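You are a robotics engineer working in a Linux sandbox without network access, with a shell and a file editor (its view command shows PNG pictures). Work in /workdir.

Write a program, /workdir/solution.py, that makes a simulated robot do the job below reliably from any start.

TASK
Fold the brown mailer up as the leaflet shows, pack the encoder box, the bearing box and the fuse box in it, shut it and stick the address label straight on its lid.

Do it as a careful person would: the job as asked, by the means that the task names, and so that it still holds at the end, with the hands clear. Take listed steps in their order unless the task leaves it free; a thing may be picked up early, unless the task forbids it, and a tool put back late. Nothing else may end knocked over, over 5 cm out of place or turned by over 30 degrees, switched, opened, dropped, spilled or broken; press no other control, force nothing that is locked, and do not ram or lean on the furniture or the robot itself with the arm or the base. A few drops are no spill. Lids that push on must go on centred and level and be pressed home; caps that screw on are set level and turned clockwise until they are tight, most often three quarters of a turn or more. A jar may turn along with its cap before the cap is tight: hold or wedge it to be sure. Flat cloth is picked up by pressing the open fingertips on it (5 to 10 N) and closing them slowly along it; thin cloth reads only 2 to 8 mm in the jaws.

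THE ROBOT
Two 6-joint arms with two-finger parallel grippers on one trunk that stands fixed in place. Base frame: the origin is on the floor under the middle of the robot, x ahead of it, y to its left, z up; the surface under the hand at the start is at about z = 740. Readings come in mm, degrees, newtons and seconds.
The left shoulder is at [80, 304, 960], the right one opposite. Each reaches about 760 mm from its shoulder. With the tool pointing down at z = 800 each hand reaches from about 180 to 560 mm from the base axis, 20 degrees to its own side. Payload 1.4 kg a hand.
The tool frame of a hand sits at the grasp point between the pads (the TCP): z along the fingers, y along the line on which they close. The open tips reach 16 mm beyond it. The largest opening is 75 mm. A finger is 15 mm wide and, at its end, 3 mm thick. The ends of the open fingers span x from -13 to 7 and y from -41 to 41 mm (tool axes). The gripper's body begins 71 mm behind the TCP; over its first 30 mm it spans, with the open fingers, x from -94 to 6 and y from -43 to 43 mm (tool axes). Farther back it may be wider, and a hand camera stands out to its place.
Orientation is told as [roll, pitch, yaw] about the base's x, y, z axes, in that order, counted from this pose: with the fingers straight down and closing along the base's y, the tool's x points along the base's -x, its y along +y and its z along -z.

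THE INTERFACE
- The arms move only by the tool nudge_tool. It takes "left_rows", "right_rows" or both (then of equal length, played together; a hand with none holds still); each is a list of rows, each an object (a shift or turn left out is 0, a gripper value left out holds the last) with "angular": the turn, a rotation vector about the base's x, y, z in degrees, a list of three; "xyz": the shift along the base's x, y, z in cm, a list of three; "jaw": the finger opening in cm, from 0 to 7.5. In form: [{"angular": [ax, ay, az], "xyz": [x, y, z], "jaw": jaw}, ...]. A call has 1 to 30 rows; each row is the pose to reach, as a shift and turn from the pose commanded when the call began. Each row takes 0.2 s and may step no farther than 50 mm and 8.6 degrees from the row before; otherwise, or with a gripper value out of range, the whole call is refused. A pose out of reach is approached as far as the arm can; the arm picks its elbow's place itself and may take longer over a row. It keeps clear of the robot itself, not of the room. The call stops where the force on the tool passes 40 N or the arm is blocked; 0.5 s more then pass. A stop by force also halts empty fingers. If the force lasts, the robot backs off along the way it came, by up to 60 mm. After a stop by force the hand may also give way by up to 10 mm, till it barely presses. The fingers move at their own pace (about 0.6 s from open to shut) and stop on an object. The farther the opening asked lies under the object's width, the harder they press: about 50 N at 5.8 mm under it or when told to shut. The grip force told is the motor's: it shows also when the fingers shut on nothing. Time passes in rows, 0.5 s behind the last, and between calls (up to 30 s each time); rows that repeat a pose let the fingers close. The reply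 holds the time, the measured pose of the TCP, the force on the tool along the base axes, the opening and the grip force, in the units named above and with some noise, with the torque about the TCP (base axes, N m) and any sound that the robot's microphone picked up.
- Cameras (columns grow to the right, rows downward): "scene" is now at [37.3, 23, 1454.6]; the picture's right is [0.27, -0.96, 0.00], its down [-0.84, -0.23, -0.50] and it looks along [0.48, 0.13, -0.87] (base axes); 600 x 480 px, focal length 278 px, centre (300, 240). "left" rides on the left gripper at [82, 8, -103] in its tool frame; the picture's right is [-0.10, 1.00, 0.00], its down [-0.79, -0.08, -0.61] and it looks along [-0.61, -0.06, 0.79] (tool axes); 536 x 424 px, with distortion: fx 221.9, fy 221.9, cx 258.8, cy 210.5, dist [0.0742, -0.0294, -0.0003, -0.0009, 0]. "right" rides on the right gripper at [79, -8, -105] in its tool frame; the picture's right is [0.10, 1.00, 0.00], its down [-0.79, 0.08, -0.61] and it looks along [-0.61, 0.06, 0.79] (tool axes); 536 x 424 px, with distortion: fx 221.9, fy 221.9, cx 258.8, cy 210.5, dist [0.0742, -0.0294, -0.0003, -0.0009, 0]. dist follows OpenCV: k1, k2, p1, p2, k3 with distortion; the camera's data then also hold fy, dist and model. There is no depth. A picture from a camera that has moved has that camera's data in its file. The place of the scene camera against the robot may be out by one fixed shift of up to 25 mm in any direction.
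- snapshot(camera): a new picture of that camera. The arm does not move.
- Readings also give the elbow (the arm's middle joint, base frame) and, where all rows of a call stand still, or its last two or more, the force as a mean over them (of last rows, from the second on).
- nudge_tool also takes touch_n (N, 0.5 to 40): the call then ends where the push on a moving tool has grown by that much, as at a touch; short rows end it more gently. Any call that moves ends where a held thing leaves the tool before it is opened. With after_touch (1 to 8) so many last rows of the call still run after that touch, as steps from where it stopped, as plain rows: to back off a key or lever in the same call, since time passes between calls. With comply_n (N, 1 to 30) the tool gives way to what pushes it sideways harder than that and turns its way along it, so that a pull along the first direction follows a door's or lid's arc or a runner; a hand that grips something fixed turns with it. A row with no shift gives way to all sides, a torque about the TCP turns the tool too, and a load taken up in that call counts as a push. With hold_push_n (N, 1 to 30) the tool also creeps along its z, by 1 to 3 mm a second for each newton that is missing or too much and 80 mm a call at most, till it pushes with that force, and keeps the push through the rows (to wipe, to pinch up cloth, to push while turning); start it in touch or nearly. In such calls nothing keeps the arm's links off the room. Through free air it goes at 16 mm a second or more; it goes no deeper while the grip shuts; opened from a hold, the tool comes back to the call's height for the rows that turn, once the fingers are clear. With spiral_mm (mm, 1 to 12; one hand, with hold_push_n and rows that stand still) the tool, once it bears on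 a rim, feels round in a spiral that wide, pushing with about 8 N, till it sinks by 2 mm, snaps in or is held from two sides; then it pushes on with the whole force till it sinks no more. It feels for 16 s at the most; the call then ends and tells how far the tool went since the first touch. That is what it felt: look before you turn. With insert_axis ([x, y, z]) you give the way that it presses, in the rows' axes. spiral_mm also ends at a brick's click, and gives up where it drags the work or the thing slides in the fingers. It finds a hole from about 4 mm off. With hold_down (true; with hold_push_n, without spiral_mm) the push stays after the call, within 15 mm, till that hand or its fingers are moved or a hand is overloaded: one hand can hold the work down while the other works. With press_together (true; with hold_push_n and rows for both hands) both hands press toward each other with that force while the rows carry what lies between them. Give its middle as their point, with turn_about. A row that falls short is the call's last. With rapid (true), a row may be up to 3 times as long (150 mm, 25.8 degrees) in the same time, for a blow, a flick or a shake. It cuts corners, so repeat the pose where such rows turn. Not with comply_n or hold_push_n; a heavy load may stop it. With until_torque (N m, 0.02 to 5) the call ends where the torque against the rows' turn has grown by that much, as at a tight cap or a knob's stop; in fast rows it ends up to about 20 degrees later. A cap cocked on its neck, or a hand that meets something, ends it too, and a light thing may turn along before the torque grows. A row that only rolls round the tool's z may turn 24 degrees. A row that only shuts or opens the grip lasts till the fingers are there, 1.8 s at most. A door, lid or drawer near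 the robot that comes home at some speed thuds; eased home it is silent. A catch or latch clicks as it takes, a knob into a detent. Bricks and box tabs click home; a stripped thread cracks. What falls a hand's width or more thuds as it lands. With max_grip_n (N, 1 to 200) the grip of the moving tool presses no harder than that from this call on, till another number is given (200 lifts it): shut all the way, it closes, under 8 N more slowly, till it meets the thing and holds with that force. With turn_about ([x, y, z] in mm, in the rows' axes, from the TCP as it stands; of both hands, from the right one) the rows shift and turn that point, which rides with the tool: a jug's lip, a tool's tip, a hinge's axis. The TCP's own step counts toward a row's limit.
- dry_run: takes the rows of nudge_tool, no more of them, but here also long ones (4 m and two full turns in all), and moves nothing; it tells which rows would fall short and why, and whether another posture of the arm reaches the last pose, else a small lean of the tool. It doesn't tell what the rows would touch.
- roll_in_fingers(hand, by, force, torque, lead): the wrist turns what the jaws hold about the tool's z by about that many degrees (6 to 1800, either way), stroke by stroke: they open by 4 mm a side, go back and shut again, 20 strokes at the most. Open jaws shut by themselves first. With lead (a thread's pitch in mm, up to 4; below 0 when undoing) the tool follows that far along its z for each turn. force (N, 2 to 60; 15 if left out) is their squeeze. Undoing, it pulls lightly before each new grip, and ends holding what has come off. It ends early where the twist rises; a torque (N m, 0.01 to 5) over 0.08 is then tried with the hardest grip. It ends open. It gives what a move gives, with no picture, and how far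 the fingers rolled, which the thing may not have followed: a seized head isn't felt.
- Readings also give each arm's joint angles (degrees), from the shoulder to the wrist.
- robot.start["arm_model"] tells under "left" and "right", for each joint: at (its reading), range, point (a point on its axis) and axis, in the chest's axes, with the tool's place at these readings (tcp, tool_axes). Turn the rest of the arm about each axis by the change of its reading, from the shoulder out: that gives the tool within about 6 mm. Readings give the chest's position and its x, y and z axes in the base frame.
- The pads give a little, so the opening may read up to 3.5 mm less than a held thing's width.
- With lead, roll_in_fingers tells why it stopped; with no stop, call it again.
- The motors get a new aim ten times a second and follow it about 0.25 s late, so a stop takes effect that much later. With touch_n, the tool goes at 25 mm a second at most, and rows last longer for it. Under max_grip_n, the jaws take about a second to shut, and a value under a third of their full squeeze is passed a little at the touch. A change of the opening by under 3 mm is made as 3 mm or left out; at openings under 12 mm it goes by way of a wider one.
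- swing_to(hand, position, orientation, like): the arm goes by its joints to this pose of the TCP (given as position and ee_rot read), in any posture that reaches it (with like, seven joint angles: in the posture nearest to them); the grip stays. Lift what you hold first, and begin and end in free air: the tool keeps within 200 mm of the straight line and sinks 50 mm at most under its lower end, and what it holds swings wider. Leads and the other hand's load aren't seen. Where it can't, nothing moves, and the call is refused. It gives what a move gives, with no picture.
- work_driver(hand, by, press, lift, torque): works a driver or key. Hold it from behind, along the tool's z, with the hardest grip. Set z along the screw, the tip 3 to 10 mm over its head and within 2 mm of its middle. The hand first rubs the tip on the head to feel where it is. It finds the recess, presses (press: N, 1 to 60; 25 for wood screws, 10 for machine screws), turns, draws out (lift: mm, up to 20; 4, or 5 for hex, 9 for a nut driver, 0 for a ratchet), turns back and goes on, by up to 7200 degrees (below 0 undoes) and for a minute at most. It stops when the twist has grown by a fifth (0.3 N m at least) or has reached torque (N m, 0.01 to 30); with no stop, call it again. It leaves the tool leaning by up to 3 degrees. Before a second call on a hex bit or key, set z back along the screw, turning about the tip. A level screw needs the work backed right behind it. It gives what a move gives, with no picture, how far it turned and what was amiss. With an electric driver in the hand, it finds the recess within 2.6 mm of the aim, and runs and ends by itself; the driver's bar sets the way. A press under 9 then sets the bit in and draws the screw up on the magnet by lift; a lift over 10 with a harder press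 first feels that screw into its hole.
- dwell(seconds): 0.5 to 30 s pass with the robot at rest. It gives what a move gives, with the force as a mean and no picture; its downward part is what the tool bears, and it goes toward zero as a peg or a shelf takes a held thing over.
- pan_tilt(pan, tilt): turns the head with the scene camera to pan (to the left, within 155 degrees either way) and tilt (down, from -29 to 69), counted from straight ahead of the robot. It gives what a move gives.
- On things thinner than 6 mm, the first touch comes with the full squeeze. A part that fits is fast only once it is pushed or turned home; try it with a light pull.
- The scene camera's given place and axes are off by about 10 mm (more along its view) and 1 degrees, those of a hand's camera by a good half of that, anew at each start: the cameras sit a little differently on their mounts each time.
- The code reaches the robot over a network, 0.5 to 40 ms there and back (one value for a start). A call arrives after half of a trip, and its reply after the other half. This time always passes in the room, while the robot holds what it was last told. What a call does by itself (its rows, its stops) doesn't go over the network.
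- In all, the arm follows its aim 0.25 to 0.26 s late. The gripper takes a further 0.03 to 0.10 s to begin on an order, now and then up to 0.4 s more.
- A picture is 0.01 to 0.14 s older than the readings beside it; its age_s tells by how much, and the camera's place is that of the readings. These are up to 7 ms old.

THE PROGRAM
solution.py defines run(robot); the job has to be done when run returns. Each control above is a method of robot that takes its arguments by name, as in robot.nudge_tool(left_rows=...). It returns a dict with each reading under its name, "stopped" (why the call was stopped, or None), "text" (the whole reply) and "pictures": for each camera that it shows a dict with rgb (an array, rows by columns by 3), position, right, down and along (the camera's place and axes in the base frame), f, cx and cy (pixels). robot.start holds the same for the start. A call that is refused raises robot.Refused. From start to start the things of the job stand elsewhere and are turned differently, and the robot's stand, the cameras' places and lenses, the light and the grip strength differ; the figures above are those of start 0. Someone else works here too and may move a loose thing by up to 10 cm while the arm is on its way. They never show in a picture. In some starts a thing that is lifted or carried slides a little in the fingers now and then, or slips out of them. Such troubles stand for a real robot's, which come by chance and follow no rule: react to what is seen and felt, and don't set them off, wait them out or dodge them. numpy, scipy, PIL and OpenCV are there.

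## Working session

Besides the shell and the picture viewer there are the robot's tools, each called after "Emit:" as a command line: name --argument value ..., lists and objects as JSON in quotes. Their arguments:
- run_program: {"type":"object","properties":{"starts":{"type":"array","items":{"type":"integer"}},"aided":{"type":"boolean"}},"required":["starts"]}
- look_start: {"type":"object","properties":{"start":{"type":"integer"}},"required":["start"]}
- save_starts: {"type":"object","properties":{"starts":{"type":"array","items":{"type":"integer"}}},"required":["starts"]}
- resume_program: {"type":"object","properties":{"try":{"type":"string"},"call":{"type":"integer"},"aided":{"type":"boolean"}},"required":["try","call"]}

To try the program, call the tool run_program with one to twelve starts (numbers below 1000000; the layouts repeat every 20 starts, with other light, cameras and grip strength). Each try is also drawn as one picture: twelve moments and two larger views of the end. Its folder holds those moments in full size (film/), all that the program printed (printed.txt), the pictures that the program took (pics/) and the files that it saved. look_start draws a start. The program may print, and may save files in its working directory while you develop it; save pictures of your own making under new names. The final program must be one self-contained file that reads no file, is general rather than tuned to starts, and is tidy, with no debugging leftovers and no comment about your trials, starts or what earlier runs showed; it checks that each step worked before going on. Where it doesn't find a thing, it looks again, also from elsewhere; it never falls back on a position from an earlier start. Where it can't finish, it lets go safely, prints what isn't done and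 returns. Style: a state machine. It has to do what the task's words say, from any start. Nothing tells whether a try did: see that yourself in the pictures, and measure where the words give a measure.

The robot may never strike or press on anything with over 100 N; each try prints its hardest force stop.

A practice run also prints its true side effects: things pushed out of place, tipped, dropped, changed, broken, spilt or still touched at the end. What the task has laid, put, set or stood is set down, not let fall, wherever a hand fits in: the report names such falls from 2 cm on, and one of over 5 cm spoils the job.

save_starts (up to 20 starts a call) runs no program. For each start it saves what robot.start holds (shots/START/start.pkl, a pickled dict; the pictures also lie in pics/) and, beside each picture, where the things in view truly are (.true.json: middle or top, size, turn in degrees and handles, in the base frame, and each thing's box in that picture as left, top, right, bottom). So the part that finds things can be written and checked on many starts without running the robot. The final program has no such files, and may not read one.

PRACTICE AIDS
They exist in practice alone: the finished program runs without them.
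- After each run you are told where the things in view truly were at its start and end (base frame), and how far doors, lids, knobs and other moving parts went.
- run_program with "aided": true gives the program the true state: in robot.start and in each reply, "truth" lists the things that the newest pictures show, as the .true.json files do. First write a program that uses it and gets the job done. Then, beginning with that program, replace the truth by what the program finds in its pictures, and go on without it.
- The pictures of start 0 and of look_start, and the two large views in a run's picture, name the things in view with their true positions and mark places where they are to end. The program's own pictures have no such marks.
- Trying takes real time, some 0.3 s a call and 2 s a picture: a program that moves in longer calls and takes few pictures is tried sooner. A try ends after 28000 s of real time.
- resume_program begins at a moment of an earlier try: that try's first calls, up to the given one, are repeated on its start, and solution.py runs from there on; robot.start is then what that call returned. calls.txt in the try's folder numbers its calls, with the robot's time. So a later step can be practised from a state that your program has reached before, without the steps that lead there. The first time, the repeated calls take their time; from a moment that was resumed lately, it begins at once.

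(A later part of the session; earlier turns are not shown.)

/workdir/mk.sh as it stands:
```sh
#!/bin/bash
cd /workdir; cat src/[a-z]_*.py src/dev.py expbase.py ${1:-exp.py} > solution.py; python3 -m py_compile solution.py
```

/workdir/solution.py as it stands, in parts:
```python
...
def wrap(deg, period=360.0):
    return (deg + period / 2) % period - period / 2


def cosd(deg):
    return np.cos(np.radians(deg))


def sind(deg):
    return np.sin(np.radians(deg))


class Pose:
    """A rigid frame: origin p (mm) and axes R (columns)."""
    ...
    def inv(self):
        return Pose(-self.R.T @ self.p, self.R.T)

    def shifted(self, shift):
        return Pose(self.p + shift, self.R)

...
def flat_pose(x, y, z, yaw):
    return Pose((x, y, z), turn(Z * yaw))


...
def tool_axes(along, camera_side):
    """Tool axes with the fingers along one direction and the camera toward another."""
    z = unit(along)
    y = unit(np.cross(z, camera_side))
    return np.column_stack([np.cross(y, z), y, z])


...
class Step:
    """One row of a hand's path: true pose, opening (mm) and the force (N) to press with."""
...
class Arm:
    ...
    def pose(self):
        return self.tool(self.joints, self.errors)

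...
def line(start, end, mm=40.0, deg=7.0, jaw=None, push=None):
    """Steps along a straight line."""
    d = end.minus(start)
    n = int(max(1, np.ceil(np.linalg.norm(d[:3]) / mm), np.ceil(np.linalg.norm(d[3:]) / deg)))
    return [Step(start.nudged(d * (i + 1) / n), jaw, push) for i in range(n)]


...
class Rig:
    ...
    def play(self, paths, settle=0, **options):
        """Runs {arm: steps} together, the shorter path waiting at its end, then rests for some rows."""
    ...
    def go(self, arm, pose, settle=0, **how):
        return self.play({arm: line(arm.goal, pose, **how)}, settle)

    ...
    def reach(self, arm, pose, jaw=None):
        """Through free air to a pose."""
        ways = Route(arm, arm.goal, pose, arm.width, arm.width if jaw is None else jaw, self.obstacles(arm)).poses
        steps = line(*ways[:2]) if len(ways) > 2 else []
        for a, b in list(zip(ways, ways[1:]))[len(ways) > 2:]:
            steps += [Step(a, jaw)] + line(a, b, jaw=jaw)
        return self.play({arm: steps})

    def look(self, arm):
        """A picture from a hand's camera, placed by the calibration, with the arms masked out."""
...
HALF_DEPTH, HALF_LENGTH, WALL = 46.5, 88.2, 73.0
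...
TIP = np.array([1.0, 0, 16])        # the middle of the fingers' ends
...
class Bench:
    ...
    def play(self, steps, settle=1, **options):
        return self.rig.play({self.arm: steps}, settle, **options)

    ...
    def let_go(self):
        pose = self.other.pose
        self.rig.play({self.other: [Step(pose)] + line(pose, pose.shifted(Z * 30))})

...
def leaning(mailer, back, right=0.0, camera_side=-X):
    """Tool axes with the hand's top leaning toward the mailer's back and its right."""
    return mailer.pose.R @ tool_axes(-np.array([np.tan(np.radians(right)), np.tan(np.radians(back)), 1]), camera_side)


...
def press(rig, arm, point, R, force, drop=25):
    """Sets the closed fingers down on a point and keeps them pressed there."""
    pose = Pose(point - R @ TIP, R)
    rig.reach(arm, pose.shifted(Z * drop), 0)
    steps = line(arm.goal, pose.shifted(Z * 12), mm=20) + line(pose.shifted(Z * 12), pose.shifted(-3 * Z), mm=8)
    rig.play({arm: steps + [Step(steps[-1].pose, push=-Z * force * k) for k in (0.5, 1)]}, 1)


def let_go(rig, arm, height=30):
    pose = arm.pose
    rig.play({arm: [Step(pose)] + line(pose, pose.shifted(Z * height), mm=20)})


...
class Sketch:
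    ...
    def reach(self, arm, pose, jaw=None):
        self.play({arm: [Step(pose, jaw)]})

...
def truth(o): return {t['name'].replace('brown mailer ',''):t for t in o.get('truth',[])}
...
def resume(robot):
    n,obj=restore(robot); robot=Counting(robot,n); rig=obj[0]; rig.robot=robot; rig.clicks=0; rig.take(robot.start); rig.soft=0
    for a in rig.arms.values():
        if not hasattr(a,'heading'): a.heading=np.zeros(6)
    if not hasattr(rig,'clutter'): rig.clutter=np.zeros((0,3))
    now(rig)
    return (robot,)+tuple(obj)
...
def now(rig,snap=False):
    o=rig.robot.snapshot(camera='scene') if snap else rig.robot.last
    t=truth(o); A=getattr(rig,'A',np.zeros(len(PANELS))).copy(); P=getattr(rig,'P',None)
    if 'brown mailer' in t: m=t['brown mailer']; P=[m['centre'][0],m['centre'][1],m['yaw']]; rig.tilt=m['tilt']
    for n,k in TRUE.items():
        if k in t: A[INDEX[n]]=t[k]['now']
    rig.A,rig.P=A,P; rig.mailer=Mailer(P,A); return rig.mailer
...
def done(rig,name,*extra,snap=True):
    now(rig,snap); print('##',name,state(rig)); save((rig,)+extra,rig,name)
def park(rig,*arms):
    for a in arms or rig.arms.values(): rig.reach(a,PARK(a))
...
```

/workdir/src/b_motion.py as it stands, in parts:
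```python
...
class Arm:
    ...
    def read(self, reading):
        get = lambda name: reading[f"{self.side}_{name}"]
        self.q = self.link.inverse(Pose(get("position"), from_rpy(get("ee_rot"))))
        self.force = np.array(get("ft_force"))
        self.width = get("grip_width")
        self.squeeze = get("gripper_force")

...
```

Emit:
resume_program --try "143_start4" --call 343 --aided true

```text
start 4: the program ran to its end; ended at 671 s after 21 calls; force stops 0; side effects: none; picture: runs/144_start4/film.png
truly, at the start (base frame, mm): brown mailer middle [381.0, 39.0, 741.0], turned -94.0 degrees; encoder box middle [578.0, 373.0, 748.0], turned 28.0 degrees; brown mailer inside top [385.0, 39.0, 743.0], turned -94.0 degrees; bearing box middle [576.0, 457.0, 748.0], turned 180.0 degrees; fuse box middle [517.0, 258.0, 748.0], turned -120.0 degrees; address label middle [377.0, -287.0, 815.0], turned -67.0 degrees; label feeder middle [420.0, -268.0, 777.0], turned -67.0 degrees; brown mailer right inner wall middle [368.0, -165.0, 741.0], turned to -0.0 degrees (shut 90.0, open 0.0); brown mailer right wall top middle [371.0, -126.0, 741.0], turned to -0.0 degrees (shut 90.0, open 0.0); brown mailer right outer wall middle [373.0, -86.0, 741.0], turned to -0.0 degrees (shut 90.0, open 0.0); brown mailer right front ear middle [293.0, -61.0, 741.0], turned to -0.0 degrees (shut 90.0, open 0.0); brown mailer right back ear middle [456.0, -71.0, 741.0], turned to 0.0 degrees (shut 90.0, open 0.0); brown mailer left inner wall middle [394.0, 242.0, 741.0], turned to -0.0 degrees (shut 90.0, open 0.0); brown mailer right lid wing middle [537.0, -74.0, 741.0], turned to 0.0 degrees (shut 90.0, open 0.0)
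truly, at the end (base frame, mm): brown mailer middle [377.0, 56.0, 741.0], turned -50.0 degrees; encoder box middle [382.0, 55.0, 751.0], turned -50.0 degrees; brown mailer inside top [380.0, 58.0, 743.0], turned -50.0 degrees; bearing box middle [383.0, 54.0, 767.0], turned 130.0 degrees; fuse box middle [383.0, 53.0, 783.0], turned 130.0 degrees; address label middle [377.0, -287.0, 815.0], turned -67.0 degrees; label feeder middle [420.0, -268.0, 777.0], turned -67.0 degrees; brown mailer left wall top middle [322.0, 121.0, 815.0], turned to 88.8 degrees (shut 90.0, open 0.0); brown mailer left outer wall middle [320.0, 123.0, 778.0], turned to 89.6 degrees (shut 90.0, open 0.0); brown mailer left lid wing middle [330.0, 117.0, 786.0], turned to 89.2 degrees (shut 90.0, open 0.0); brown mailer back wall middle [412.0, 85.0, 778.0], turned to 91.0 degrees (shut 90.0, open 0.0); brown mailer lid middle [377.0, 56.0, 813.0], turned to 91.2 degrees (shut 90.0, open 0.0); brown mailer tuck flap middle [344.0, 27.0, 778.0], turned to 88.5 degrees (shut 90.0, open 0.0); brown mailer front wall middle [341.0, 26.0, 778.0], turned to 89.3 degrees (shut 90.0, open 0.0); brown mailer right front ear middle [412.0, -26.0, 777.0], turned to 89.4 degrees (shut 90.0, open 0.0); brown mailer right wall top middle [432.0, -9.0, 815.0], turned to 88.9 degrees (shut 90.0, open 0.0)
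truly, parts that move: brown mailer right inner wall turns from 90 (shut) to 0 (open) degrees: -0 at the start, -0 to 90.7 on the way, 90.5 at the end; brown mailer right wall top turns from 90 (shut) to 0 (open) degrees: -0 at the start, -0 to 88.9 on the way, 88.9 at the end; brown mailer right outer wall turns from 90 (shut) to 0 (open) degrees: -0 at the start, -0 to 89.6 on the way, 89.6 at the end; brown mailer right front ear turns from 90 (shut) to 0 (open) degrees: -0 at the start, -0 to 89.4 on the way, 89.4 at the end; brown mailer right back ear turns from 90 (shut) to 0 (open) degrees: 0 at the start, 0 to 0 on the way, 0 at the end; brown mailer left inner wall turns from 90 (shut) to 0 (open) degrees: -0 at the start, -0 to -0 on the way, -0 at the end; brown mailer right lid wing turns from 90 (shut) to 0 (open) degrees: 0 at the start, 0 to 89.2 on the way, 89.2 at the end; brown mailer left lid wing turns from 90 (shut) to 0 (open) degrees: 98.7 at the start, 86.6 to 98.7 on the way, 89.2 at the end
restored /workdir/runs/143_start4/ck_343_eased.pkl 0.5
[345] shut: l[ -0.8 170.4 140.7] e[-0.8  2.  -1.5] w70 M[378.  55. -50.]  |l  |r 
[346] shut: l[ -0.5 105.6 157.3] e[-0.4  0.6 -3.1] w70 M[378.  55. -50.] B=90 Lid=-34 T=79 |l f-:T0@[5,-38,18] |r 
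[347] shut: l[ -1.   69.1 148.8] e[-0.9 -0.4 -3. ] w70 M[378.  55. -50.] Lid=-18 T=94 |l f-:T0@[5,-36,18] |r 
[348] shut: l[ -1.1  57.2 136. ] e[-1.1  3.3 -0.2] w70 M[378.  55. -50.] Lid=-11 T=111 |l f-:T1@[5,-35,18] |r 
[349] shut: l[ -1.1  51.6 127. ] e[-1.2  2.6 -1.7] w65 M[378.  55. -50.] Lid=-6 T=126 |l f-:T0@[5,-32,18] |r 
[350] shut: l[ -0.5  35.5 134.8] e[-0.4 -0.3  1.1] w39 M[377.  54. -50.] Lid=-5 T=124 |l f-:T1@[5,-19,18] f+:Lid1@[5,18,18] |r 
[351] shut: l[ -1.3  15.6 128.7] e[-0.2 -2.5  2.3] w39 M[376.  52. -50.] Lid=13 |l f-:T0@[9,-20,16] f+:Lid1@[9,19,17] |r 
[352] shut: l[ -1.6  -3.2 114.8] e[-0.7 -3.7  3.5] w39 M[376.  52. -50.] Lid=34 T=123 Lw=88 Rw=88 |l f-:T-0@[8,-19,16] f+:Lid0@[9,19,17] |r 
[353] shut: l[ -0.7 -11.9 104.1] e[ 0.8 -4.5  3.8] w39 M[377.  52. -50.] Lid=46 |l f-:T1@[10,-19,17] f+:Lid1@[4,17,16] |r 
[354] shut: l[ -0.5 -16.8  91.7] e[ 1.6 -3.3  3.7] w39 M[378.  52. -50.] Lid=58 |l f-:T1@[8,-17,13] f+:Lid1@[-1,17,18] |r 
[355] shut: l[ -0.2 -19.8  95.2] e[3.  5.  6.3] w50 M[381.  53. -50.] Lid=53 T=111 |l f+:Lid-0@[4,24,17] |r 
[356] shut: l[ -0.6 -27.3  91.5] e[2.6 6.1 2.8] w62 M[381.  53. -50.] Lid=61 T=109 |l f+:Lid1@[9,32,17] |r 
[357] shut: l[ -1.3 -32.9  90.9] e[2.  9.2 3. ] w75 M[381.  53. -50.] B=91 Lid=67 T=107 |l f+:Lid1@[9,39,18] |r 
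[358] shut: l[ -1.1 -37.1  79.9] e[2.3 7.3 1.2] w74 M[381.  53. -50.] Lid=82 T=97 |l f+:Lid0@[9,36,16] |r 
[359] shut: l[ -1.  -37.5  72.9] e[ 2.3  7.2 -0.2] w74 M[381.  53. -50.] Lid=92 T=88 Lw=89 Rw=89 |l f+:Lid1@[9,41,17] |r 
[360] shut: l[ -0.7 -37.3  72.8] e[ 2.5  7.4 -0.3] w75 M[381.  53. -50.]  |l f+:Lid1@[9,41,17] |r 
[361] shut: l[ -1.5 -36.9  72.7] e[ 1.8  7.8 -0.4] w75 M[381.  53. -50.]  |l f+:Lid0@[9,40,17] |r 
M[377.  56. -50.] F=89 B=91 Lid=91 T=88 Lo=90 Lt=89 Li=91 Lfe=89 Lbe=89 Lw=89 Ro=90 Rt=89 Ri=90 Rfe=89 Rbe=89 Rw=89
## shut M[377.  56. -50.] F=89 B=91 Lid=91 T=88 Lo=90 Lt=89 Li=91 Lfe=89 Lbe=89 Lw=89 Ro=90 Rt=89 Ri=90 Rfe=89 Rbe=89 Rw=89
== checkpoint shut: call 364 t=671.2
```

```bash
cd /workdir && cp exp.py old/exp_shut.py && cat runs/128_start4/printed.txt | tail -15; sed -n '/^def main/,$p' runs/128_start4/solution.py; cat > exp.py <<'EOF'
def lab(rig):
    t=truth(rig.robot.last).get('address label'); M=now(rig).pose
    return t and f"label {M.inv()(t['centre'])} y{wrap(t['yaw']-M.yaw):.1f} t{t['tilt']} { {k:v for k,v in t.items() if k not in ('centre','yaw','tilt','name','box','size')} }"
def main(robot):
    robot,rig,*_=resume(robot); L,R=rig.left,rig.right
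    m=now(rig); cs=-1
    t=truth(robot.snapshot(camera='scene'))['address label']; P=flat_pose(*t['centre'],t['yaw'])
    A=P.R@tool_axes([0,sind(40),-cosd(40)],cs*X); G=Pose(P([0,-21,1])-A@TIP,A)
    rig.reach(R,G.shifted(-40*A[:,2]),36); rig.go(R,G,mm=10,settle=1)
    rig.play({R:[Step(G,w) for w in (20,10,0)]},3)
    rig.go(R,G.shifted(P.R@[0,-20,60]),mm=8,settle=1); rig.look(R); print(lab(rig))
    top=WALL-1
    def at(v,z,tilt=48,jaw=None,w=0):
        A=m.pose.R@tool_axes([0,sind(tilt),-cosd(tilt)],cs*X)
        return Step(Pose(m.pose([20,v,top+z])+m.pose.R@[0,cosd(tilt),sind(tilt)]*w/2-A@TIP,A),jaw)
    rig.go(R,at(-6,65).pose,settle=2); rig.look(R); print(lab(rig)); done(rig,'over'); 
    for a in (45,40,34,26,16,6):
        rig.play({R:line(R.goal,at(36-57*cosd(a),57*sind(a)).pose,mm=4)},2); print(lab(rig))
    rig.look(R); robot.snapshot(camera='scene')
    press(rig,L,m.pose([20,15,top]),leaning(m,35),5); print(lab(rig)); done(rig,'held')
    rig.play({R:[at(-21,6,jaw=w,w=w) for w in (5,10,14)]},2); print(lab(rig))
    for k in (10,20,30,45):
        rig.play({R:line(R.goal,at(-21-k,6,w=14).pose,mm=5)},2); print(lab(rig))
    rig.look(R); rig.go(R,R.goal.shifted(40*Z)); let_go(rig,L); park(rig); done(rig,'laid'); print(lab(rig))
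EOF
./mk.sh
```

```text
[274] main: r[-330.1   47.1   82.4] e[ 0.7 -1.9  8.9] w1 M[407.  36.  90.] 
{'address label': {'centre': [384.0, -285.0, 824.0], 'yaw': -66.0, 'tilt': 0, 'foot_top_z': [815.0, 832.0], 'size': [55.0, 72.0, 0.0]}, 'label feeder': {'centre': [420.0, -268.0, 777.0], 'yaw': -67.0, 'tilt': 0, 'foot_top_z': [740.0, 815.0], 'size': [120.0, 118.0, 75.0]}} 1.1 [-4.6 -0.6  6. ]
## pinched M[407.  36.  90.] F=91 B=89 Lid=2 T=19 Lo=90 Lt=87 Li=92 Lfe=89 Lbe=89 Ro=90 Rt=88 Ri=92 Rfe=89 Rbe=89 Rw=92
== checkpoint pinched: call 275 t=507.7
[276] main: r[-329.7   46.4   84.7] e[ 1.3 -2.7  3.5] w1 M[407.  36.  90.] 
{'address label': {'centre': [384.0, -285.0, 825.0], 'yaw': -66.0, 'tilt': 3, 'foot_top_z': [815.0, 834.0], 'size': [55.0, 72.0, 0.0]}, 'label feeder': {'centre': [420.0, -268.0, 777.0], 'yaw': -67.0, 'tilt': 0, 'foot_top_z': [740.0, 815.0], 'size': [120.0, 118.0, 75.0]}} 0.9 [ 0.3 -0.4 -4. ]
[278] main: r[-329.9   49.6   93.5] e[1.3 0.3 0.5] w1 M[407.  36.  90.] 
{'address label': {'centre': [380.0, -286.0, 829.0], 'yaw': -67.0, 'tilt': 19, 'foot_top_z': [815.0, 843.0], 'size': [55.0, 72.0, 0.0]}, 'label feeder': {'centre': [420.0, -268.0, 777.0], 'yaw': -67.0, 'tilt': 0, 'foot_top_z': [740.0, 815.0], 'size': [120.0, 118.0, 75.0]}} 0.6 [ 0.1  0.1 -4.2]
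[280] main: r[-332.    54.3  107.6] e[ 1.1  0.5 -0.5] w1 M[407.  36.  90.] 
{'address label': {'centre': [373.0, -288.0, 836.0], 'yaw': -67.0, 'tilt': 34, 'foot_top_z': [815.0, 857.0], 'size': [55.0, 72.0, 0.0]}, 'label feeder': {'centre': [420.0, -268.0, 777.0], 'yaw': -67.0, 'tilt': 0, 'foot_top_z': [740.0, 815.0], 'size': [120.0, 118.0, 75.0]}} 0.6 [ 1.1  0.9 -4.5]
call cut short: stopped in row 5 (right hand): the held thing left the tool; the commanded pose is now the measured one []
[283] main: r[-338.6   67.   134. ] e[ 0.4 -0.7  1. ] w1 M[407.  36.  90.] 
{'address label': {'centre': [355.0, -297.0, 855.0], 'yaw': -67.0, 'tilt': 53, 'foot_top_z': [826.0, 884.0], 'size': [55.0, 72.0, 0.0]}, 'label feeder': {'centre': [420.0, -268.0, 777.0], 'yaw': -67.0, 'tilt': 0, 'foot_top_z': [740.0, 815.0], 'size': [120.0, 118.0, 75.0]}} 0.6 [ 1.6  0.4 -3.8]
## lifted M[407.  36.  90.] F=91 B=89 Lid=2 T=19 Lo=90 Lt=87 Li=92 Lfe=89 Lbe=89 Ro=90 Rt=88 Ri=92 Rfe=89 Rbe=89 Rw=92
== checkpoint lifted: call 285 t=515.8
def main(robot):
    robot,rig,*_=resume(robot); L,R=rig.left,rig.right
    leave_wall(rig,R); park(rig,R); park(rig,L)
    P=flat_pose(377,-287,815,-67); tilt=40
    Rr=P.R@tool_axes([0,sind(tilt),-cosd(tilt)],-X); T=Pose(P([0,-21,1])-Rr@TIP,Rr)
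    rig.reach(R,T.shifted(-40*Rr[:,2]),36); rig.go(R,T,settle=2,mm=10); rig.look(R); print(lab(rig))
    rig.play({R:[Step(T,20),Step(T,10),Step(T,0)]},3); rig.look(R); print(lab(rig),R.width,R.force)
    done(rig,'pinched',snap=False)
    for d in ([0,0,8],[0,0,20],[0,-5,35],[0,-20,60]):
        rig.go(R,T.shifted(P.R@d),settle=2,mm=5); rig.look(R); print(lab(rig),R.width,R.force)
    done(rig,'lifted')
```

Emit:
resume_program --try "144_start4" --call 364 --aided true

```text
start 4: the program ran to its end; ended at 693 s after 17 calls; force stops 0; side effects: parcel label is still touched; picture: runs/145_start4/film.png
truly, at the start (base frame, mm): brown mailer middle [381.0, 39.0, 741.0], turned -94.0 degrees; encoder box middle [578.0, 373.0, 748.0], turned 28.0 degrees; brown mailer inside top [385.0, 39.0, 743.0], turned -94.0 degrees; bearing box middle [576.0, 457.0, 748.0], turned 180.0 degrees; fuse box middle [517.0, 258.0, 748.0], turned -120.0 degrees; address label middle [377.0, -287.0, 815.0], turned -67.0 degrees; label feeder middle [420.0, -268.0, 777.0], turned -67.0 degrees; brown mailer right inner wall middle [368.0, -165.0, 741.0], turned to -0.0 degrees (shut 90.0, open 0.0); brown mailer right wall top middle [371.0, -126.0, 741.0], turned to -0.0 degrees (shut 90.0, open 0.0); brown mailer right outer wall middle [373.0, -86.0, 741.0], turned to -0.0 degrees (shut 90.0, open 0.0); brown mailer right front ear middle [293.0, -61.0, 741.0], turned to -0.0 degrees (shut 90.0, open 0.0); brown mailer right back ear middle [456.0, -71.0, 741.0], turned to 0.0 degrees (shut 90.0, open 0.0); brown mailer left inner wall middle [394.0, 242.0, 741.0], turned to -0.0 degrees (shut 90.0, open 0.0); brown mailer right lid wing middle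 [537.0, -74.0, 741.0], turned to 0.0 degrees (shut 90.0, open 0.0)
truly, at the end (base frame, mm): brown mailer middle [377.0, 56.0, 741.0], turned -50.0 degrees; encoder box middle [382.0, 55.0, 751.0], turned -50.0 degrees; brown mailer inside top [380.0, 58.0, 743.0], turned -50.0 degrees; bearing box middle [383.0, 54.0, 767.0], turned 130.0 degrees; fuse box middle [383.0, 53.0, 783.0], turned 130.0 degrees; address label middle [392.0, 42.0, 822.0], turned -50.0 degrees; brown mailer lid middle [377.0, 56.0, 813.0], turned to 91.1 degrees (shut 90.0, open 0.0); brown mailer tuck flap middle [343.0, 28.0, 778.0], turned to 88.5 degrees (shut 90.0, open 0.0); brown mailer front wall middle [341.0, 26.0, 778.0], turned to 89.3 degrees (shut 90.0, open 0.0); brown mailer right wall top middle [432.0, -9.0, 815.0], turned to 88.9 degrees (shut 90.0, open 0.0); brown mailer right lid wing middle [429.0, -2.0, 787.0], turned to 89.2 degrees (shut 90.0, open 0.0); brown mailer right front ear middle [412.0, -26.0, 777.0], turned to 89.4 degrees (shut 90.0, open 0.0); brown mailer right inner wall middle [429.0, -6.0, 779.0], turned to 90.5 degrees (shut 90.0, open 0.0); brown mailer right outer wall middle [434.0, -12.0, 778.0], turned to 89.6 degrees (shut 90.0, open 0.0); brown mailer back wall middle [412.0, 85.0, 778.0], turned to 91.0 degrees (shut 90.0, open 0.0); brown mailer right back ear middle [451.0, 7.0, 776.0], turned to 89.4 degrees (shut 90.0, open 0.0)
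truly, parts that move: brown mailer right inner wall turns from 90 (shut) to 0 (open) degrees: -0 at the start, -0 to 90.6 on the way, 90.5 at the end; brown mailer right wall top turns from 90 (shut) to 0 (open) degrees: -0 at the start, -0 to 88.9 on the way, 88.9 at the end; brown mailer right outer wall turns from 90 (shut) to 0 (open) degrees: -0 at the start, -0 to 89.6 on the way, 89.6 at the end; brown mailer right front ear turns from 90 (shut) to 0 (open) degrees: -0 at the start, -0 to 89.4 on the way, 89.4 at the end; brown mailer right back ear turns from 90 (shut) to 0 (open) degrees: 0 at the start, 0 to 89.4 on the way, 89.4 at the end; brown mailer left inner wall turns from 90 (shut) to 0 (open) degrees: -0 at the start, -0 to -0 on the way, -0 at the end; brown mailer right lid wing turns from 90 (shut) to 0 (open) degrees: 0 at the start, 0 to 89.2 on the way, 89.2 at the end; brown mailer left lid wing turns from 90 (shut) to 0 (open) degrees: 86.6 at the start, 86.6 to 89.2 on the way, 89.2 at the end
restored /workdir/runs/144_start4/ck_364_shut.pkl 0.8
[367] main: r[ 253.9 -243.4   70.9] e[-2.7 -2.8 -2. ] w37 M[377.  56. -50.] 
[368] main: r[ 262.6 -234.4   82.6] e[5.8 5.6 9.1] w0 M[377.  56. -50.] 
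[369] main: r[ 249.2 -259.3  132.3] e[-1.6  0.3 -0.7] w0 M[377.  56. -50.] 
label [ 253.6 -245.4  112. ] y-17.0 t53 {'foot_top_z': [826.0, 883.0]}
[371] main: r[ 18.9  -6.5 137.8] e[-1.2 -0.5  0.8] w0 M[377.  56. -50.] 
label [ 20.4  10.3 121. ] y0.0 t45 {'foot_top_z': [839.0, 889.0]}
## over M[377.  56. -50.] F=89 B=91 Lid=91 T=88 Lo=90 Lt=89 Li=91 Lfe=89 Lbe=89 Lw=89 Ro=90 Rt=89 Ri=90 Rfe=89 Rbe=89 Rw=89
== checkpoint over: call 373 t=683.0
[374] main: r[ 17.9  -4.8 112.5] e[-2.1 -0.5  0.3] w0 M[377.  56. -50.] 
label [18.7 13.  97. ] y0.0 t42 {'foot_top_z': [816.0, 864.0]}
[375] main: r[ 18.4  -7.5 110.2] e[-1.6  0.1  1.5] w0 M[377.  56. -50.] 
label [19.6 10.9 96. ] y0.0 t39 {'foot_top_z': [816.0, 862.0]}
[376] main: r[ 19.5 -11.2 106. ] e[-0.5  0.   2.1] w0 M[377.  56. -50.] 
label [20.5  8.9 94. ] y0.0 t34 {'foot_top_z': [816.0, 858.0]}
[377] main: r[ 18.3 -16.2  97.1] e[-1.7 -0.9  0.2] w0 M[377.  56. -50.] 
label [20.8  6.1 89. ] y0.0 t25 {'foot_top_z': [816.0, 849.0]}
[378] main: r[ 19.8 -20.2  86.4] e[-0.2 -1.3 -1.2] w0 M[377.  56. -50.] 
label [21.   3.3 84. ] y0.0 t11 {'foot_top_z': [816.0, 838.0]}
[379] main: r[ 18.5 -20.7  78.7] e[-1.4 -0.1  0.7] w0 M[377.  56. -50.] 
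label [20.4  2.5 79. ] y0.0 t2 {'foot_top_z': [814.0, 831.0]}
OUT OF REACH reach left -19.2 [409.   55.5 853.1] [ 24.4  79.2   8.3 107.4  57.1 -28.5]
aborted
```

```bash
cd /workdir && python3 - <<'EOF'
s=open('exp.py').read()
a=s.index("    t=truth(robot.snapshot(camera='scene'))['address label']"); b=s.index("    top=WALL-1")
s=s[:a]+s[b:]
s=s.replace("    rig.go(R,at(-6,65).pose,settle=2); rig.look(R); print(lab(rig)); done(rig,'over'); \n","")
s=s.replace("leaning(m,35)","leaning(m,18,-25)").replace("36-57*cosd(a)","34-57*cosd(a)").replace("at(-21","at(-23")
open('exp.py','w').write(s)
EOF
./mk.sh
```

```text
(no output)
```

Emit:
resume_program --try "145_start4" --call 373 --aided true

```text
start 4: the program ran to its end; ended at 712 s after 22 calls; force stops 0; side effects: none; picture: runs/146_start4/film.png
truly, at the start (base frame, mm): brown mailer middle [381.0, 39.0, 741.0], turned -94.0 degrees; encoder box middle [578.0, 373.0, 748.0], turned 28.0 degrees; brown mailer inside top [385.0, 39.0, 743.0], turned -94.0 degrees; bearing box middle [576.0, 457.0, 748.0], turned 180.0 degrees; fuse box middle [517.0, 258.0, 748.0], turned -120.0 degrees; address label middle [377.0, -287.0, 815.0], turned -67.0 degrees; label feeder middle [420.0, -268.0, 777.0], turned -67.0 degrees; brown mailer right inner wall middle [368.0, -165.0, 741.0], turned to -0.0 degrees (shut 90.0, open 0.0); brown mailer right wall top middle [371.0, -126.0, 741.0], turned to -0.0 degrees (shut 90.0, open 0.0); brown mailer right outer wall middle [373.0, -86.0, 741.0], turned to -0.0 degrees (shut 90.0, open 0.0); brown mailer right front ear middle [293.0, -61.0, 741.0], turned to -0.0 degrees (shut 90.0, open 0.0); brown mailer right back ear middle [456.0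, -71.0, 741.0], turned to 0.0 degrees (shut 90.0, open 0.0); brown mailer left inner wall middle [394.0, 242.0, 741.0], turned to -0.0 degrees (shut 90.0, open 0.0); brown mailer right lid wing middle [537.0, -74.0, 741.0], turned to 0.0 degrees (shut 90.0, open 0.0)
truly, at the end (base frame, mm): brown mailer middle [377.0, 55.0, 741.0], turned -50.0 degrees; brown mailer inside top [380.0, 58.0, 743.0], turned -50.0 degrees; address label middle [388.0, 39.0, 815.0], turned -50.0 degrees; label feeder middle [420.0, -268.0, 777.0], turned -67.0 degrees; brown mailer left wall top middle [322.0, 121.0, 815.0], turned to 88.8 degrees (shut 90.0, open 0.0); brown mailer left outer wall middle [320.0, 123.0, 778.0], turned to 89.6 degrees (shut 90.0, open 0.0); brown mailer left lid wing middle [330.0, 117.0, 786.0], turned to 89.2 degrees (shut 90.0, open 0.0); brown mailer back wall middle [412.0, 85.0, 778.0], turned to 91.0 degrees (shut 90.0, open 0.0); brown mailer lid middle [377.0, 56.0, 812.0], turned to 91.5 degrees (shut 90.0, open 0.0); brown mailer front wall middle [341.0, 25.0, 778.0], turned to 89.3 degrees (shut 90.0, open 0.0); brown mailer right front ear middle [411.0, -27.0, 777.0], turned to 89.4 degrees (shut 90.0, open 0.0); brown mailer right wall top middle [432.0, -10.0, 815.0], turned to 88.9 degrees (shut 90.0, open 0.0); brown mailer right outer wall middle [434.0, -13.0, 778.0], turned to 89.6 degrees (shut 90.0, open 0.0); brown mailer right inner wall middle [429.0, -7.0, 779.0], turned to 90.5 degrees (shut 90.0, open 0.0); brown mailer right lid wing middle [429.0, -2.0, 786.0], turned to 89.2 degrees (shut 90.0, open 0.0); mobile phone middle [720.0, -420.0, 744.0], turned 7.0 degrees
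truly, parts that move: brown mailer right inner wall turns from 90 (shut) to 0 (open) degrees: -0 at the start, -0 to 90.5 on the way, 90.5 at the end; brown mailer right wall top turns from 90 (shut) to 0 (open) degrees: -0 at the start, -0 to 88.9 on the way, 88.9 at the end; brown mailer right outer wall turns from 90 (shut) to 0 (open) degrees: -0 at the start, -0 to 89.6 on the way, 89.6 at the end; brown mailer right front ear turns from 90 (shut) to 0 (open) degrees: -0 at the start, -0 to 89.4 on the way, 89.4 at the end; brown mailer right back ear turns from 90 (shut) to 0 (open) degrees: 0 at the start, 0 to 0 on the way, 0 at the end; brown mailer left inner wall turns from 90 (shut) to 0 (open) degrees: -0 at the start, -0 to 90.7 on the way, 90.6 at the end; brown mailer right lid wing turns from 90 (shut) to 0 (open) degrees: 0 at the start, 0 to 89.2 on the way, 89.2 at the end; brown mailer left wall top turns from 90 (shut) to 0 (open) degrees: 88.8 at the start, 88.8 to 88.8 on the way, 88.8 at the end
restored /workdir/runs/145_start4/ck_373_over.pkl 0.5
[374] main: r[ 18.6  -6.9 112. ] e[-1.4 -0.6 -0.2] w0 M[377.  56. -50.] 
label [19.6 10.9 97. ] y0.0 t41 {'foot_top_z': [816.0, 863.0]}
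[375] main: r[ 17.3 -10.4 109.2] e[-2.6 -0.7  0.6] w0 M[377.  56. -50.] 
label [19.1  8.8 95. ] y0.0 t38 {'foot_top_z': [816.0, 861.0]}
[376] main: r[ 18.6 -13.2 105.9] e[-1.4 -0.   1.9] w0 M[377.  56. -50.] 
label [20.   6.7 93. ] y0.0 t34 {'foot_top_z': [816.0, 857.0]}
[377] main: r[ 19.1 -19.   94.7] e[-0.9 -1.7 -2.2] w0 M[377.  56. -50.] 
label [20.2  3.9 88. ] y0.0 t23 {'foot_top_z': [816.0, 846.0]}
[378] main: r[ 19.5 -22.4  86.1] e[-0.5 -1.5 -1.5] w0 M[377.  56. -50.] 
label [20.5  1.1 84. ] y0.0 t11 {'foot_top_z': [816.0, 838.0]}
[379] main: r[ 18.6 -22.9  78.9] e[-1.4 -0.2  1. ] w0 M[377.  56. -50.] 
label [20.5  1.1 79. ] y0.0 t2 {'foot_top_z': [814.0, 830.0]}
[383] press: l[17.8 14.  75.1] e[-2.1 -1.   6.1] w0 M[377.  56. -50.] 
label [19.8  0.3 79. ] y0.0 t3 {'foot_top_z': [813.0, 830.0]}
## held M[377.  56. -50.] F=89 B=91 Lid=92 T=88 Lo=90 Lt=89 Li=91 Lfe=89 Lbe=89 Lw=89 Ro=90 Rt=89 Ri=90 Rfe=89 Rbe=89 Rw=89
== checkpoint held: call 384 t=697.4
[385] main: r[ 20.  -19.1  80.4] e[-0.  -0.8 -2.8] w14 M[377.  56. -50.] 
label [20.6 -0.3 78. ] y0.0 t3 {'foot_top_z': [813.0, 828.0]}
[386] main: r[ 19.4 -29.6  81.5] e[-0.6 -1.2 -1.6] w14 M[377.  56. -50.] 
label [20.7 -1.7 75. ] y0.0 t3 {'foot_top_z': [813.0, 822.0]}
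[387] main: r[ 19.2 -39.6  81.1] e[-0.8 -1.2 -2. ] w14 M[377.  56. -50.] 
label [20.1 -2.5 72. ] y0.0 t3 {'foot_top_z': [813.0, 816.0]}
[388] main: r[ 20.  -49.6  80.6] e[ 0.  -1.2 -2.5] w14 M[377.  56. -50.] 
label [20.1 -2.5 72. ] y0.0 t3 {'foot_top_z': [813.0, 816.0]}
[389] main: r[ 20.2 -64.4  81.1] e[ 0.1 -1.  -2. ] w14 M[377.  56. -50.] 
label [20.1 -2.5 72. ] y0.0 t3 {'foot_top_z': [813.0, 816.0]}
[391] main: r[ 17.3 -50.9 140.7] e[-1.8 11.1 16.5] w14 M[377.  55. -50.] 
[392] let_go: l[ 21.   16.2 107.5] e[3.2 1.8 2.3] w0 M[377.  55. -50.] 
## laid M[377.  55. -50.] F=89 B=91 Lid=92 T=88 Lo=90 Lt=89 Li=91 Lfe=89 Lbe=89 Lw=89 Ro=90 Rt=89 Ri=90 Rfe=89 Rbe=89 Rw=89
== checkpoint laid: call 395 t=712.0
label [19.3 -1.9 72. ] y0.0 t3 {'foot_top_z': [813.0, 816.0]}
```

View /workdir/runs/146_start4/film.png

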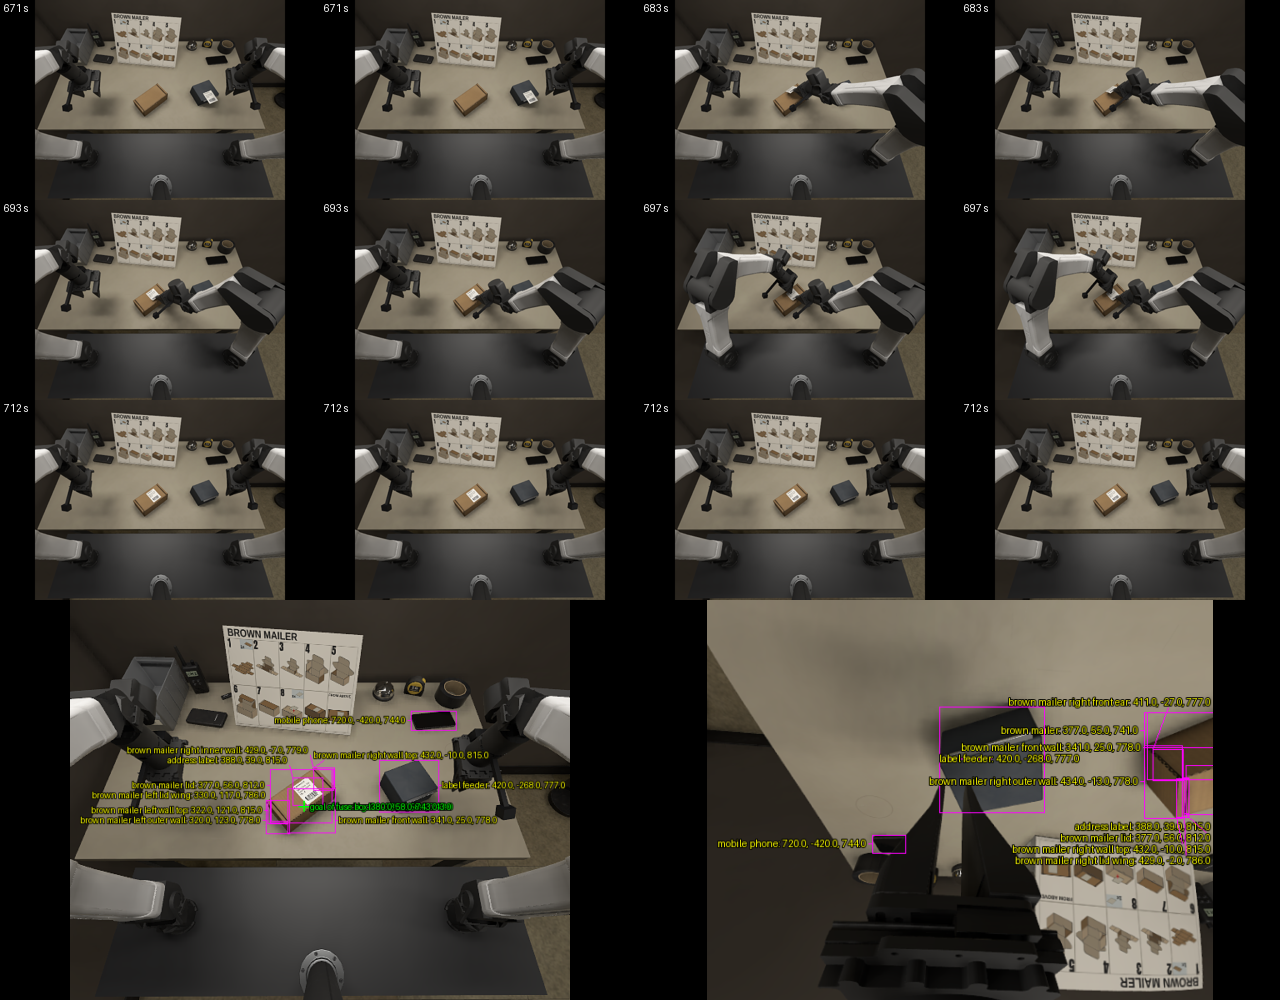

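```bash
cd /workdir && cp exp.py old/exp_label.py
cat lay.py; ls v | head -50; for r in $(ls -d runs/1[01]* runs/09*); do echo -n "$(basename $r): "; ls $r | grep ck_ | tr '\n' ' '; echo; done
```

```text
from vt import *
S=.36
ims=[]
for s in range(20):
    t=tru(s); gx,gy=np.meshgrid(np.arange(950,50,-1/S),np.arange(750,-750,-1/S),indexing='ij'); P=np.stack([gx,gy,gx*0+740],-1)
    im=np.zeros(gx.shape+(3,),'u1')
    for c in ('scene',):
        v=lv(f'shots/{s}/pics/000_{c}'); im=gam(sample(v.rgb,v.project(P),0))
    im=np.ascontiguousarray(im); px=lambda p:np.round(np.c_[(750-p[:,1])*S,(950-p[:,0])*S]).astype(np.int32)
    for n,col in (('encoder box',(255,255,0)),('bearing box',(0,90,255)),('fuse box',(255,0,0)),('label feeder',(0,255,0)),('address label',(255,0,255))):
        if n in t:
            o=t[n]; w,d=np.array(o['size'][:2])/2; cv2.polylines(im,[px(flat_pose(*o['centre'],o['yaw'])([[w,d,0],[-w,d,0],[-w,-d,0],[w,-d,0]]))],True,col,1)
    o=t['brown mailer']; M=flat_pose(*o['centre'],o['yaw'])
    for p in PANELS: cv2.polylines(im,[px(M(np.c_[p.outline,p.outline[:,0]*0]))],True,(255,255,255),1)
    cv2.drawMarker(im,tuple(px(np.array([[380,0]]))[0].tolist()),(0,255,255),0,10)
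    cv2.putText(im,str(s),(4,20),0,.7,(255,255,0),2); ims.append(im)
sheet(ims[:12],3,'v/a.png'); sheet(ims[12:],3,'v/b.png')
a.png
b.png
mosaic.png
sc0.png
sc12.png
sc18.png
sc6.png
090_start4: ck_46_dragged.pkl 
091_start4: 
092_start4: ck_56_dragged.pkl ck_65_tc.pkl 
093_start4: 
094_start4: ck_76_tuck.pkl ck_88_back.pkl 
095_start4: ck_81_cracked.pkl 
096_start4: ck_100_front.pkl ck_90_back.pkl 
097_start4: ck_100_front.pkl ck_108_turned.pkl ck_90_back.pkl 
098_start4: ck_100_front.pkl ck_108_turned.pkl ck_90_back.pkl 
099_start4: ck_91_back.pkl 
100_start4: ck_109_turned.pkl ck_120_ears.pkl ck_134_curled.pkl ck_141_closed.pkl 
101_start4: ck_126_ears.pkl ck_140_curled.pkl ck_147_closed.pkl 
102_start4: ck_142_V.pkl ck_152_closed.pkl 
103_start4: ck_172_turned.pkl ck_187_ears.pkl 
104_start4: ck_172_turned.pkl ck_187_ears.pkl ck_201_curled.pkl ck_211_closed.pkl 
105_start4: ck_187_ears.pkl ck_203_curled.pkl ck_213_closed.pkl 
106_start4: ck_196_cracked.pkl ck_205_curled.pkl 
107_start4: ck_202_D.pkl ck_206_F.pkl ck_210_closed.pkl 
108_start4: ck_211_D.pkl ck_215_F.pkl ck_219_closed.pkl 
109_start4: ck_211_D.pkl ck_215_F.pkl ck_219_closed.pkl 
110_start4: ck_218_F.pkl ck_222_closed.pkl 
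111_start4: ck_218_F.pkl ck_222_closed.pkl 
112_start4: ck_196_cracked.pkl ck_205_curled.pkl ck_213_closed.pkl 
113_start4: ck_206_A.pkl ck_214_closed.pkl 
114_start4: ck_221_closed.pkl 
115_start4: ck_221_closed.pkl 
116_start4: ck_230_yaw0.pkl ck_239_back.pkl ck_245_formed.pkl 
117_start4: ck_240_back.pkl ck_246_formed.pkl 
118_start4: ck_254_formed.pkl ck_266_x.pkl 
119_start4: 
```

```bash
cd /workdir && python3 lay.py && for r in 092 094 096 099 100 102 103 105 114 116; do echo "#### $r"; sed -n '/^def main/,$p' runs/${r}_start4/solution.py; done
```

```text
#### 092
def main(robot):
    robot,rig,*_=resume(robot); L,R=rig.left,rig.right
    P=pick(rig,L,'fuse box'); put(rig,L,above(L,np.array([300,560,743.]),-155)); park(rig,L)
    QUIET.update(['drag'])
    for w in (-50,-10,4): drag(rig,now(rig,1),(370,10,w)); print(state(rig))
    done(rig,'dragged')
    crack(rig,now(rig),'tuck',0); done(rig,'tc')
    fold_tuck(rig,now(rig)); done(rig,'tuck')
    raise_back(rig,now(rig)); done(rig,'back')
#### 094
def main(robot):
    robot,rig,*_=resume(robot); L,R=rig.left,rig.right
    m=now(rig); b=bench_for(rig,m,'tuck')[0]
    rig.reach(L,b.behind(0,84,40).pose.shifted(Z*30),0)
    fold_tuck(rig,now(rig)); done(rig,'tuck')
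    raise_back(rig,now(rig)); done(rig,'back')
#### 096
def main(robot):
    robot,rig,*_=resume(robot); L,R=rig.left,rig.right
    raise_back(rig,now(rig)); park(rig,R); done(rig,'back')
    rig.headroom=940
    raise_front(rig,now(rig)); park(rig,R); done(rig,'front')
#### 099
def main(robot):
    robot,rig,*_=resume(robot); L,R=rig.left,rig.right
    QUIET.update(['let_go','crack','enter'])
    raise_back(rig,now(rig)); park(rig,R); done(rig,'back')
    rig.headroom=940
    raise_front(rig,now(rig)); park(rig,R)
    m=now(rig); rig.headroom=850; pinch_front(rig,m,L); to=Mailer((390,90,-90),m.angles); carry(rig,L,m.pose,to.pose); drop_front(rig,to,L); park(rig,L); done(rig,'turned')
    m=now(rig); side_bench(rig,m,-1).hold(158,25,aside=33)
    for e in(-1,1): fold_ear(rig,now(rig),-1,e)
    done(rig,'ears')
    crack(rig,now(rig),('inner',-1),0); curl_side(rig,now(rig),-1); done(rig,'curled')
    close_side(rig,now(rig),-1); done(rig,'closed')
#### 100
def main(robot):
    robot,rig,*_=resume(robot); L,R=rig.left,rig.right
    QUIET.update(['let_go','crack','enter'])
    raise_front(rig,now(rig)); park(rig,R)
    m=now(rig); pinch_front(rig,m,L); to=Mailer((390,90,-90),m.angles); carry(rig,L,m.pose,to.pose); drop_front(rig,to,L); park(rig,L); done(rig,'turned')
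    m=now(rig); side_bench(rig,m,-1).hold(158,25,aside=33)
    for e in(-1,1): fold_ear(rig,now(rig),-1,e)
    done(rig,'ears')
    crack(rig,now(rig),('inner',-1),0); curl_side(rig,now(rig),-1); done(rig,'curled')
    close_side(rig,now(rig),-1); done(rig,'closed')
#### 102
def main(robot):
    robot,rig,*_=resume(robot); L,R=rig.left,rig.right; s=-1
    QUIET.update(['main','sh'])
    bench = side_bench(rig, now(rig), s)
    at = lambda inward, up, lean, width: bench.step((inward, up), lean, width, jaw=width)
    on = lambda r,lean,width,push=0: bench.step(ray(90-lean)*r-ray(180-lean)*1.5, lean, width, jaw=width,push=(0,-push))
    def sh(t,steps,settle=1):
        bench.play(steps,settle); o=robot.last; seen='left wall top' in truth(o)
        if not seen:
            for c in('right','scene'):
                if 'left wall top' in truth(robot.snapshot(camera=c)): seen=c; break
        print(robot.n,t,seen,f'pad{bench.pad(OUTER)} w{L.width:.1f} sq{L.squeeze:.0f}',tab(rig,s),state(rig,1))
    keys = [(-90, 72, 45, 54), (-58, 62, 45, 54), (-41, 45, 45, 54), (-23, 49, 45, 54), (-21, 43, 27, 56), (-8.5, 40, 10, 56)]
    bench.play(line(bench.arm.goal, at(-110, 85, 45, 54).pose) + [at(-110, 85, 45, 54)] * 2 + [at(*keys[0])], 0)
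    sh('V',[at(*row) for row in blend(keys, 4)])
    save((rig,),rig,'V')
    sh('a',[on(*r) for r in blend([(41,10,56),(33,10,50),(25,10,38),(21,10,29),(19,10,21)],2)])
    sh('b',[on(*r) for r in blend([(19,10,21),(19,-6,21)],4)])
    sh('c',[on(*r) for r in blend([(19,-6,21),(21,6,21),(21,6,15)],3)])
    sh('d',[on(*r) for r in blend([(21,6,15),(21,-2,15)],3)])
    sh('e',[on(19,0,11,2),on(16,0,11,3),on(13,0,11,4)],2)
    bench.play([Step(bench.arm.pose, 30)] * 2); sh('off',line(L.goal,L.goal.shifted(Z*95),mm=20))
    done(rig,'closed')
#### 103
def main(robot):
    robot,rig,*_=resume(robot); L,R=rig.left,rig.right
    side_bench(rig,now(rig),-1).let_go(); park(rig,R)
    m=now(rig,1); take_wall(rig,L,m.pose*wall_grip(-1,-1)); m=now(rig,1)
    lift_over(rig,L,m.pose,flat_pose(385,90,743,-22),60); print(state(rig)); leave_wall(rig,L)
    m=now(rig,1); take_wall(rig,L,m.pose*wall_grip(-1,1)); m=now(rig,1)
    lift_over(rig,L,m.pose,flat_pose(410,90,743,90),60); print(state(rig)); leave_wall(rig,L)
    park(rig,L); done(rig,'turned')
    take_wall(rig,R,now(rig).pose*wall_grip(-1,1)); rig.play({R:[Step(R.pose,push=-Z*8)]},1)
    TOUCH.append(1)
    for e in(-1,1): fold_ear(rig,now(rig,1),1,e)
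    done(rig,'ears')
    crack(rig,now(rig),('inner',1),0); curl_side(rig,now(rig),1); done(rig,'curled')
    close_side(rig,now(rig),1); done(rig,'closed')
#### 105
def main(robot):
    robot,rig,*_=resume(robot); L,R=rig.left,rig.right
    QUIET.update(['take_wall','leave_wall','lift_over','crack','enter'])
    take_wall(rig,R,now(rig).pose*wall_grip(-1,1)); rig.play({R:[Step(R.pose,push=-Z*8)]},1)
    TOUCH.append(1)
    for e in(-1,1): fold_ear(rig,now(rig,1),1,e)
    done(rig,'ears')
    crack(rig,now(rig),('inner',1),0); curl_side(rig,now(rig),1); done(rig,'curled')
    TOUCH.clear()
    close_side(rig,now(rig),1); done(rig,'closed')
#### 114
def main(robot):
    robot,rig,*_=resume(robot); L,R=rig.left,rig.right; s=1
    QUIET.update(['main','sh','enter']); nm='right wall top'
    bench = side_bench(rig, now(rig), s, 5*s)
    def sh(t,steps,settle=1,**k):
        bench.play(steps,settle,**k); o=robot.last; seen=nm in truth(o)
        if not seen:
            for c in('right','scene'):
                if nm in truth(robot.snapshot(camera=c)): seen=c; break
        print(robot.n,t,seen,f'in{bench.pad(INNER)} w{L.width:.1f} sq{L.squeeze:.0f}',tab(rig,s),state(rig,1),touching(rig.mailer,L.pose,L.width,1))
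    at = lambda z, f: bench.step((2, z), 0, 0, jaw=0, push=(0,-f))
    sh('A',line(L.goal,at(84,0).pose,mm=12,jaw=0),2)
    for f in(3,7,12,18): sh('F%d'%f,[at(74,f)]*2); print(L.force)
    sh('off',line(L.goal,L.goal.shifted(Z*50),mm=20))
    done(rig,'closed')
#### 116
def main(robot):
    robot,rig,*_=resume(robot); L,R=rig.left,rig.right
    m=now(rig); leave_wall(rig,R); park(rig,R)
    P=m.pose*wall_grip(1,1); rig.play({L:line(L.goal,P,mm=14)}); rig.play({L:[Step(P,0)]},2,max_grip_n=25)
    lift_over(rig,L,m.pose,flat_pose(375,65,743,0),30); leave_wall(rig,L); park(rig,L)
    done(rig,'yaw0')
    TOUCH.append(1)
    b=set_back(rig,now(rig)); b.let_go(); b.rig.play({R:line(R.goal,R.goal.shifted(Z*60),mm=20)})
    done(rig,'back')
    f=set_front(rig,now(rig))
    rig.play({L:[b.behind(90,60,42),b.behind(75,64,42),b.behind(55,75,42)],R:[f.behind(90,56,42),f.behind(75,60,42),f.behind(55,75,42)]},2)
    done(rig,'formed')
```

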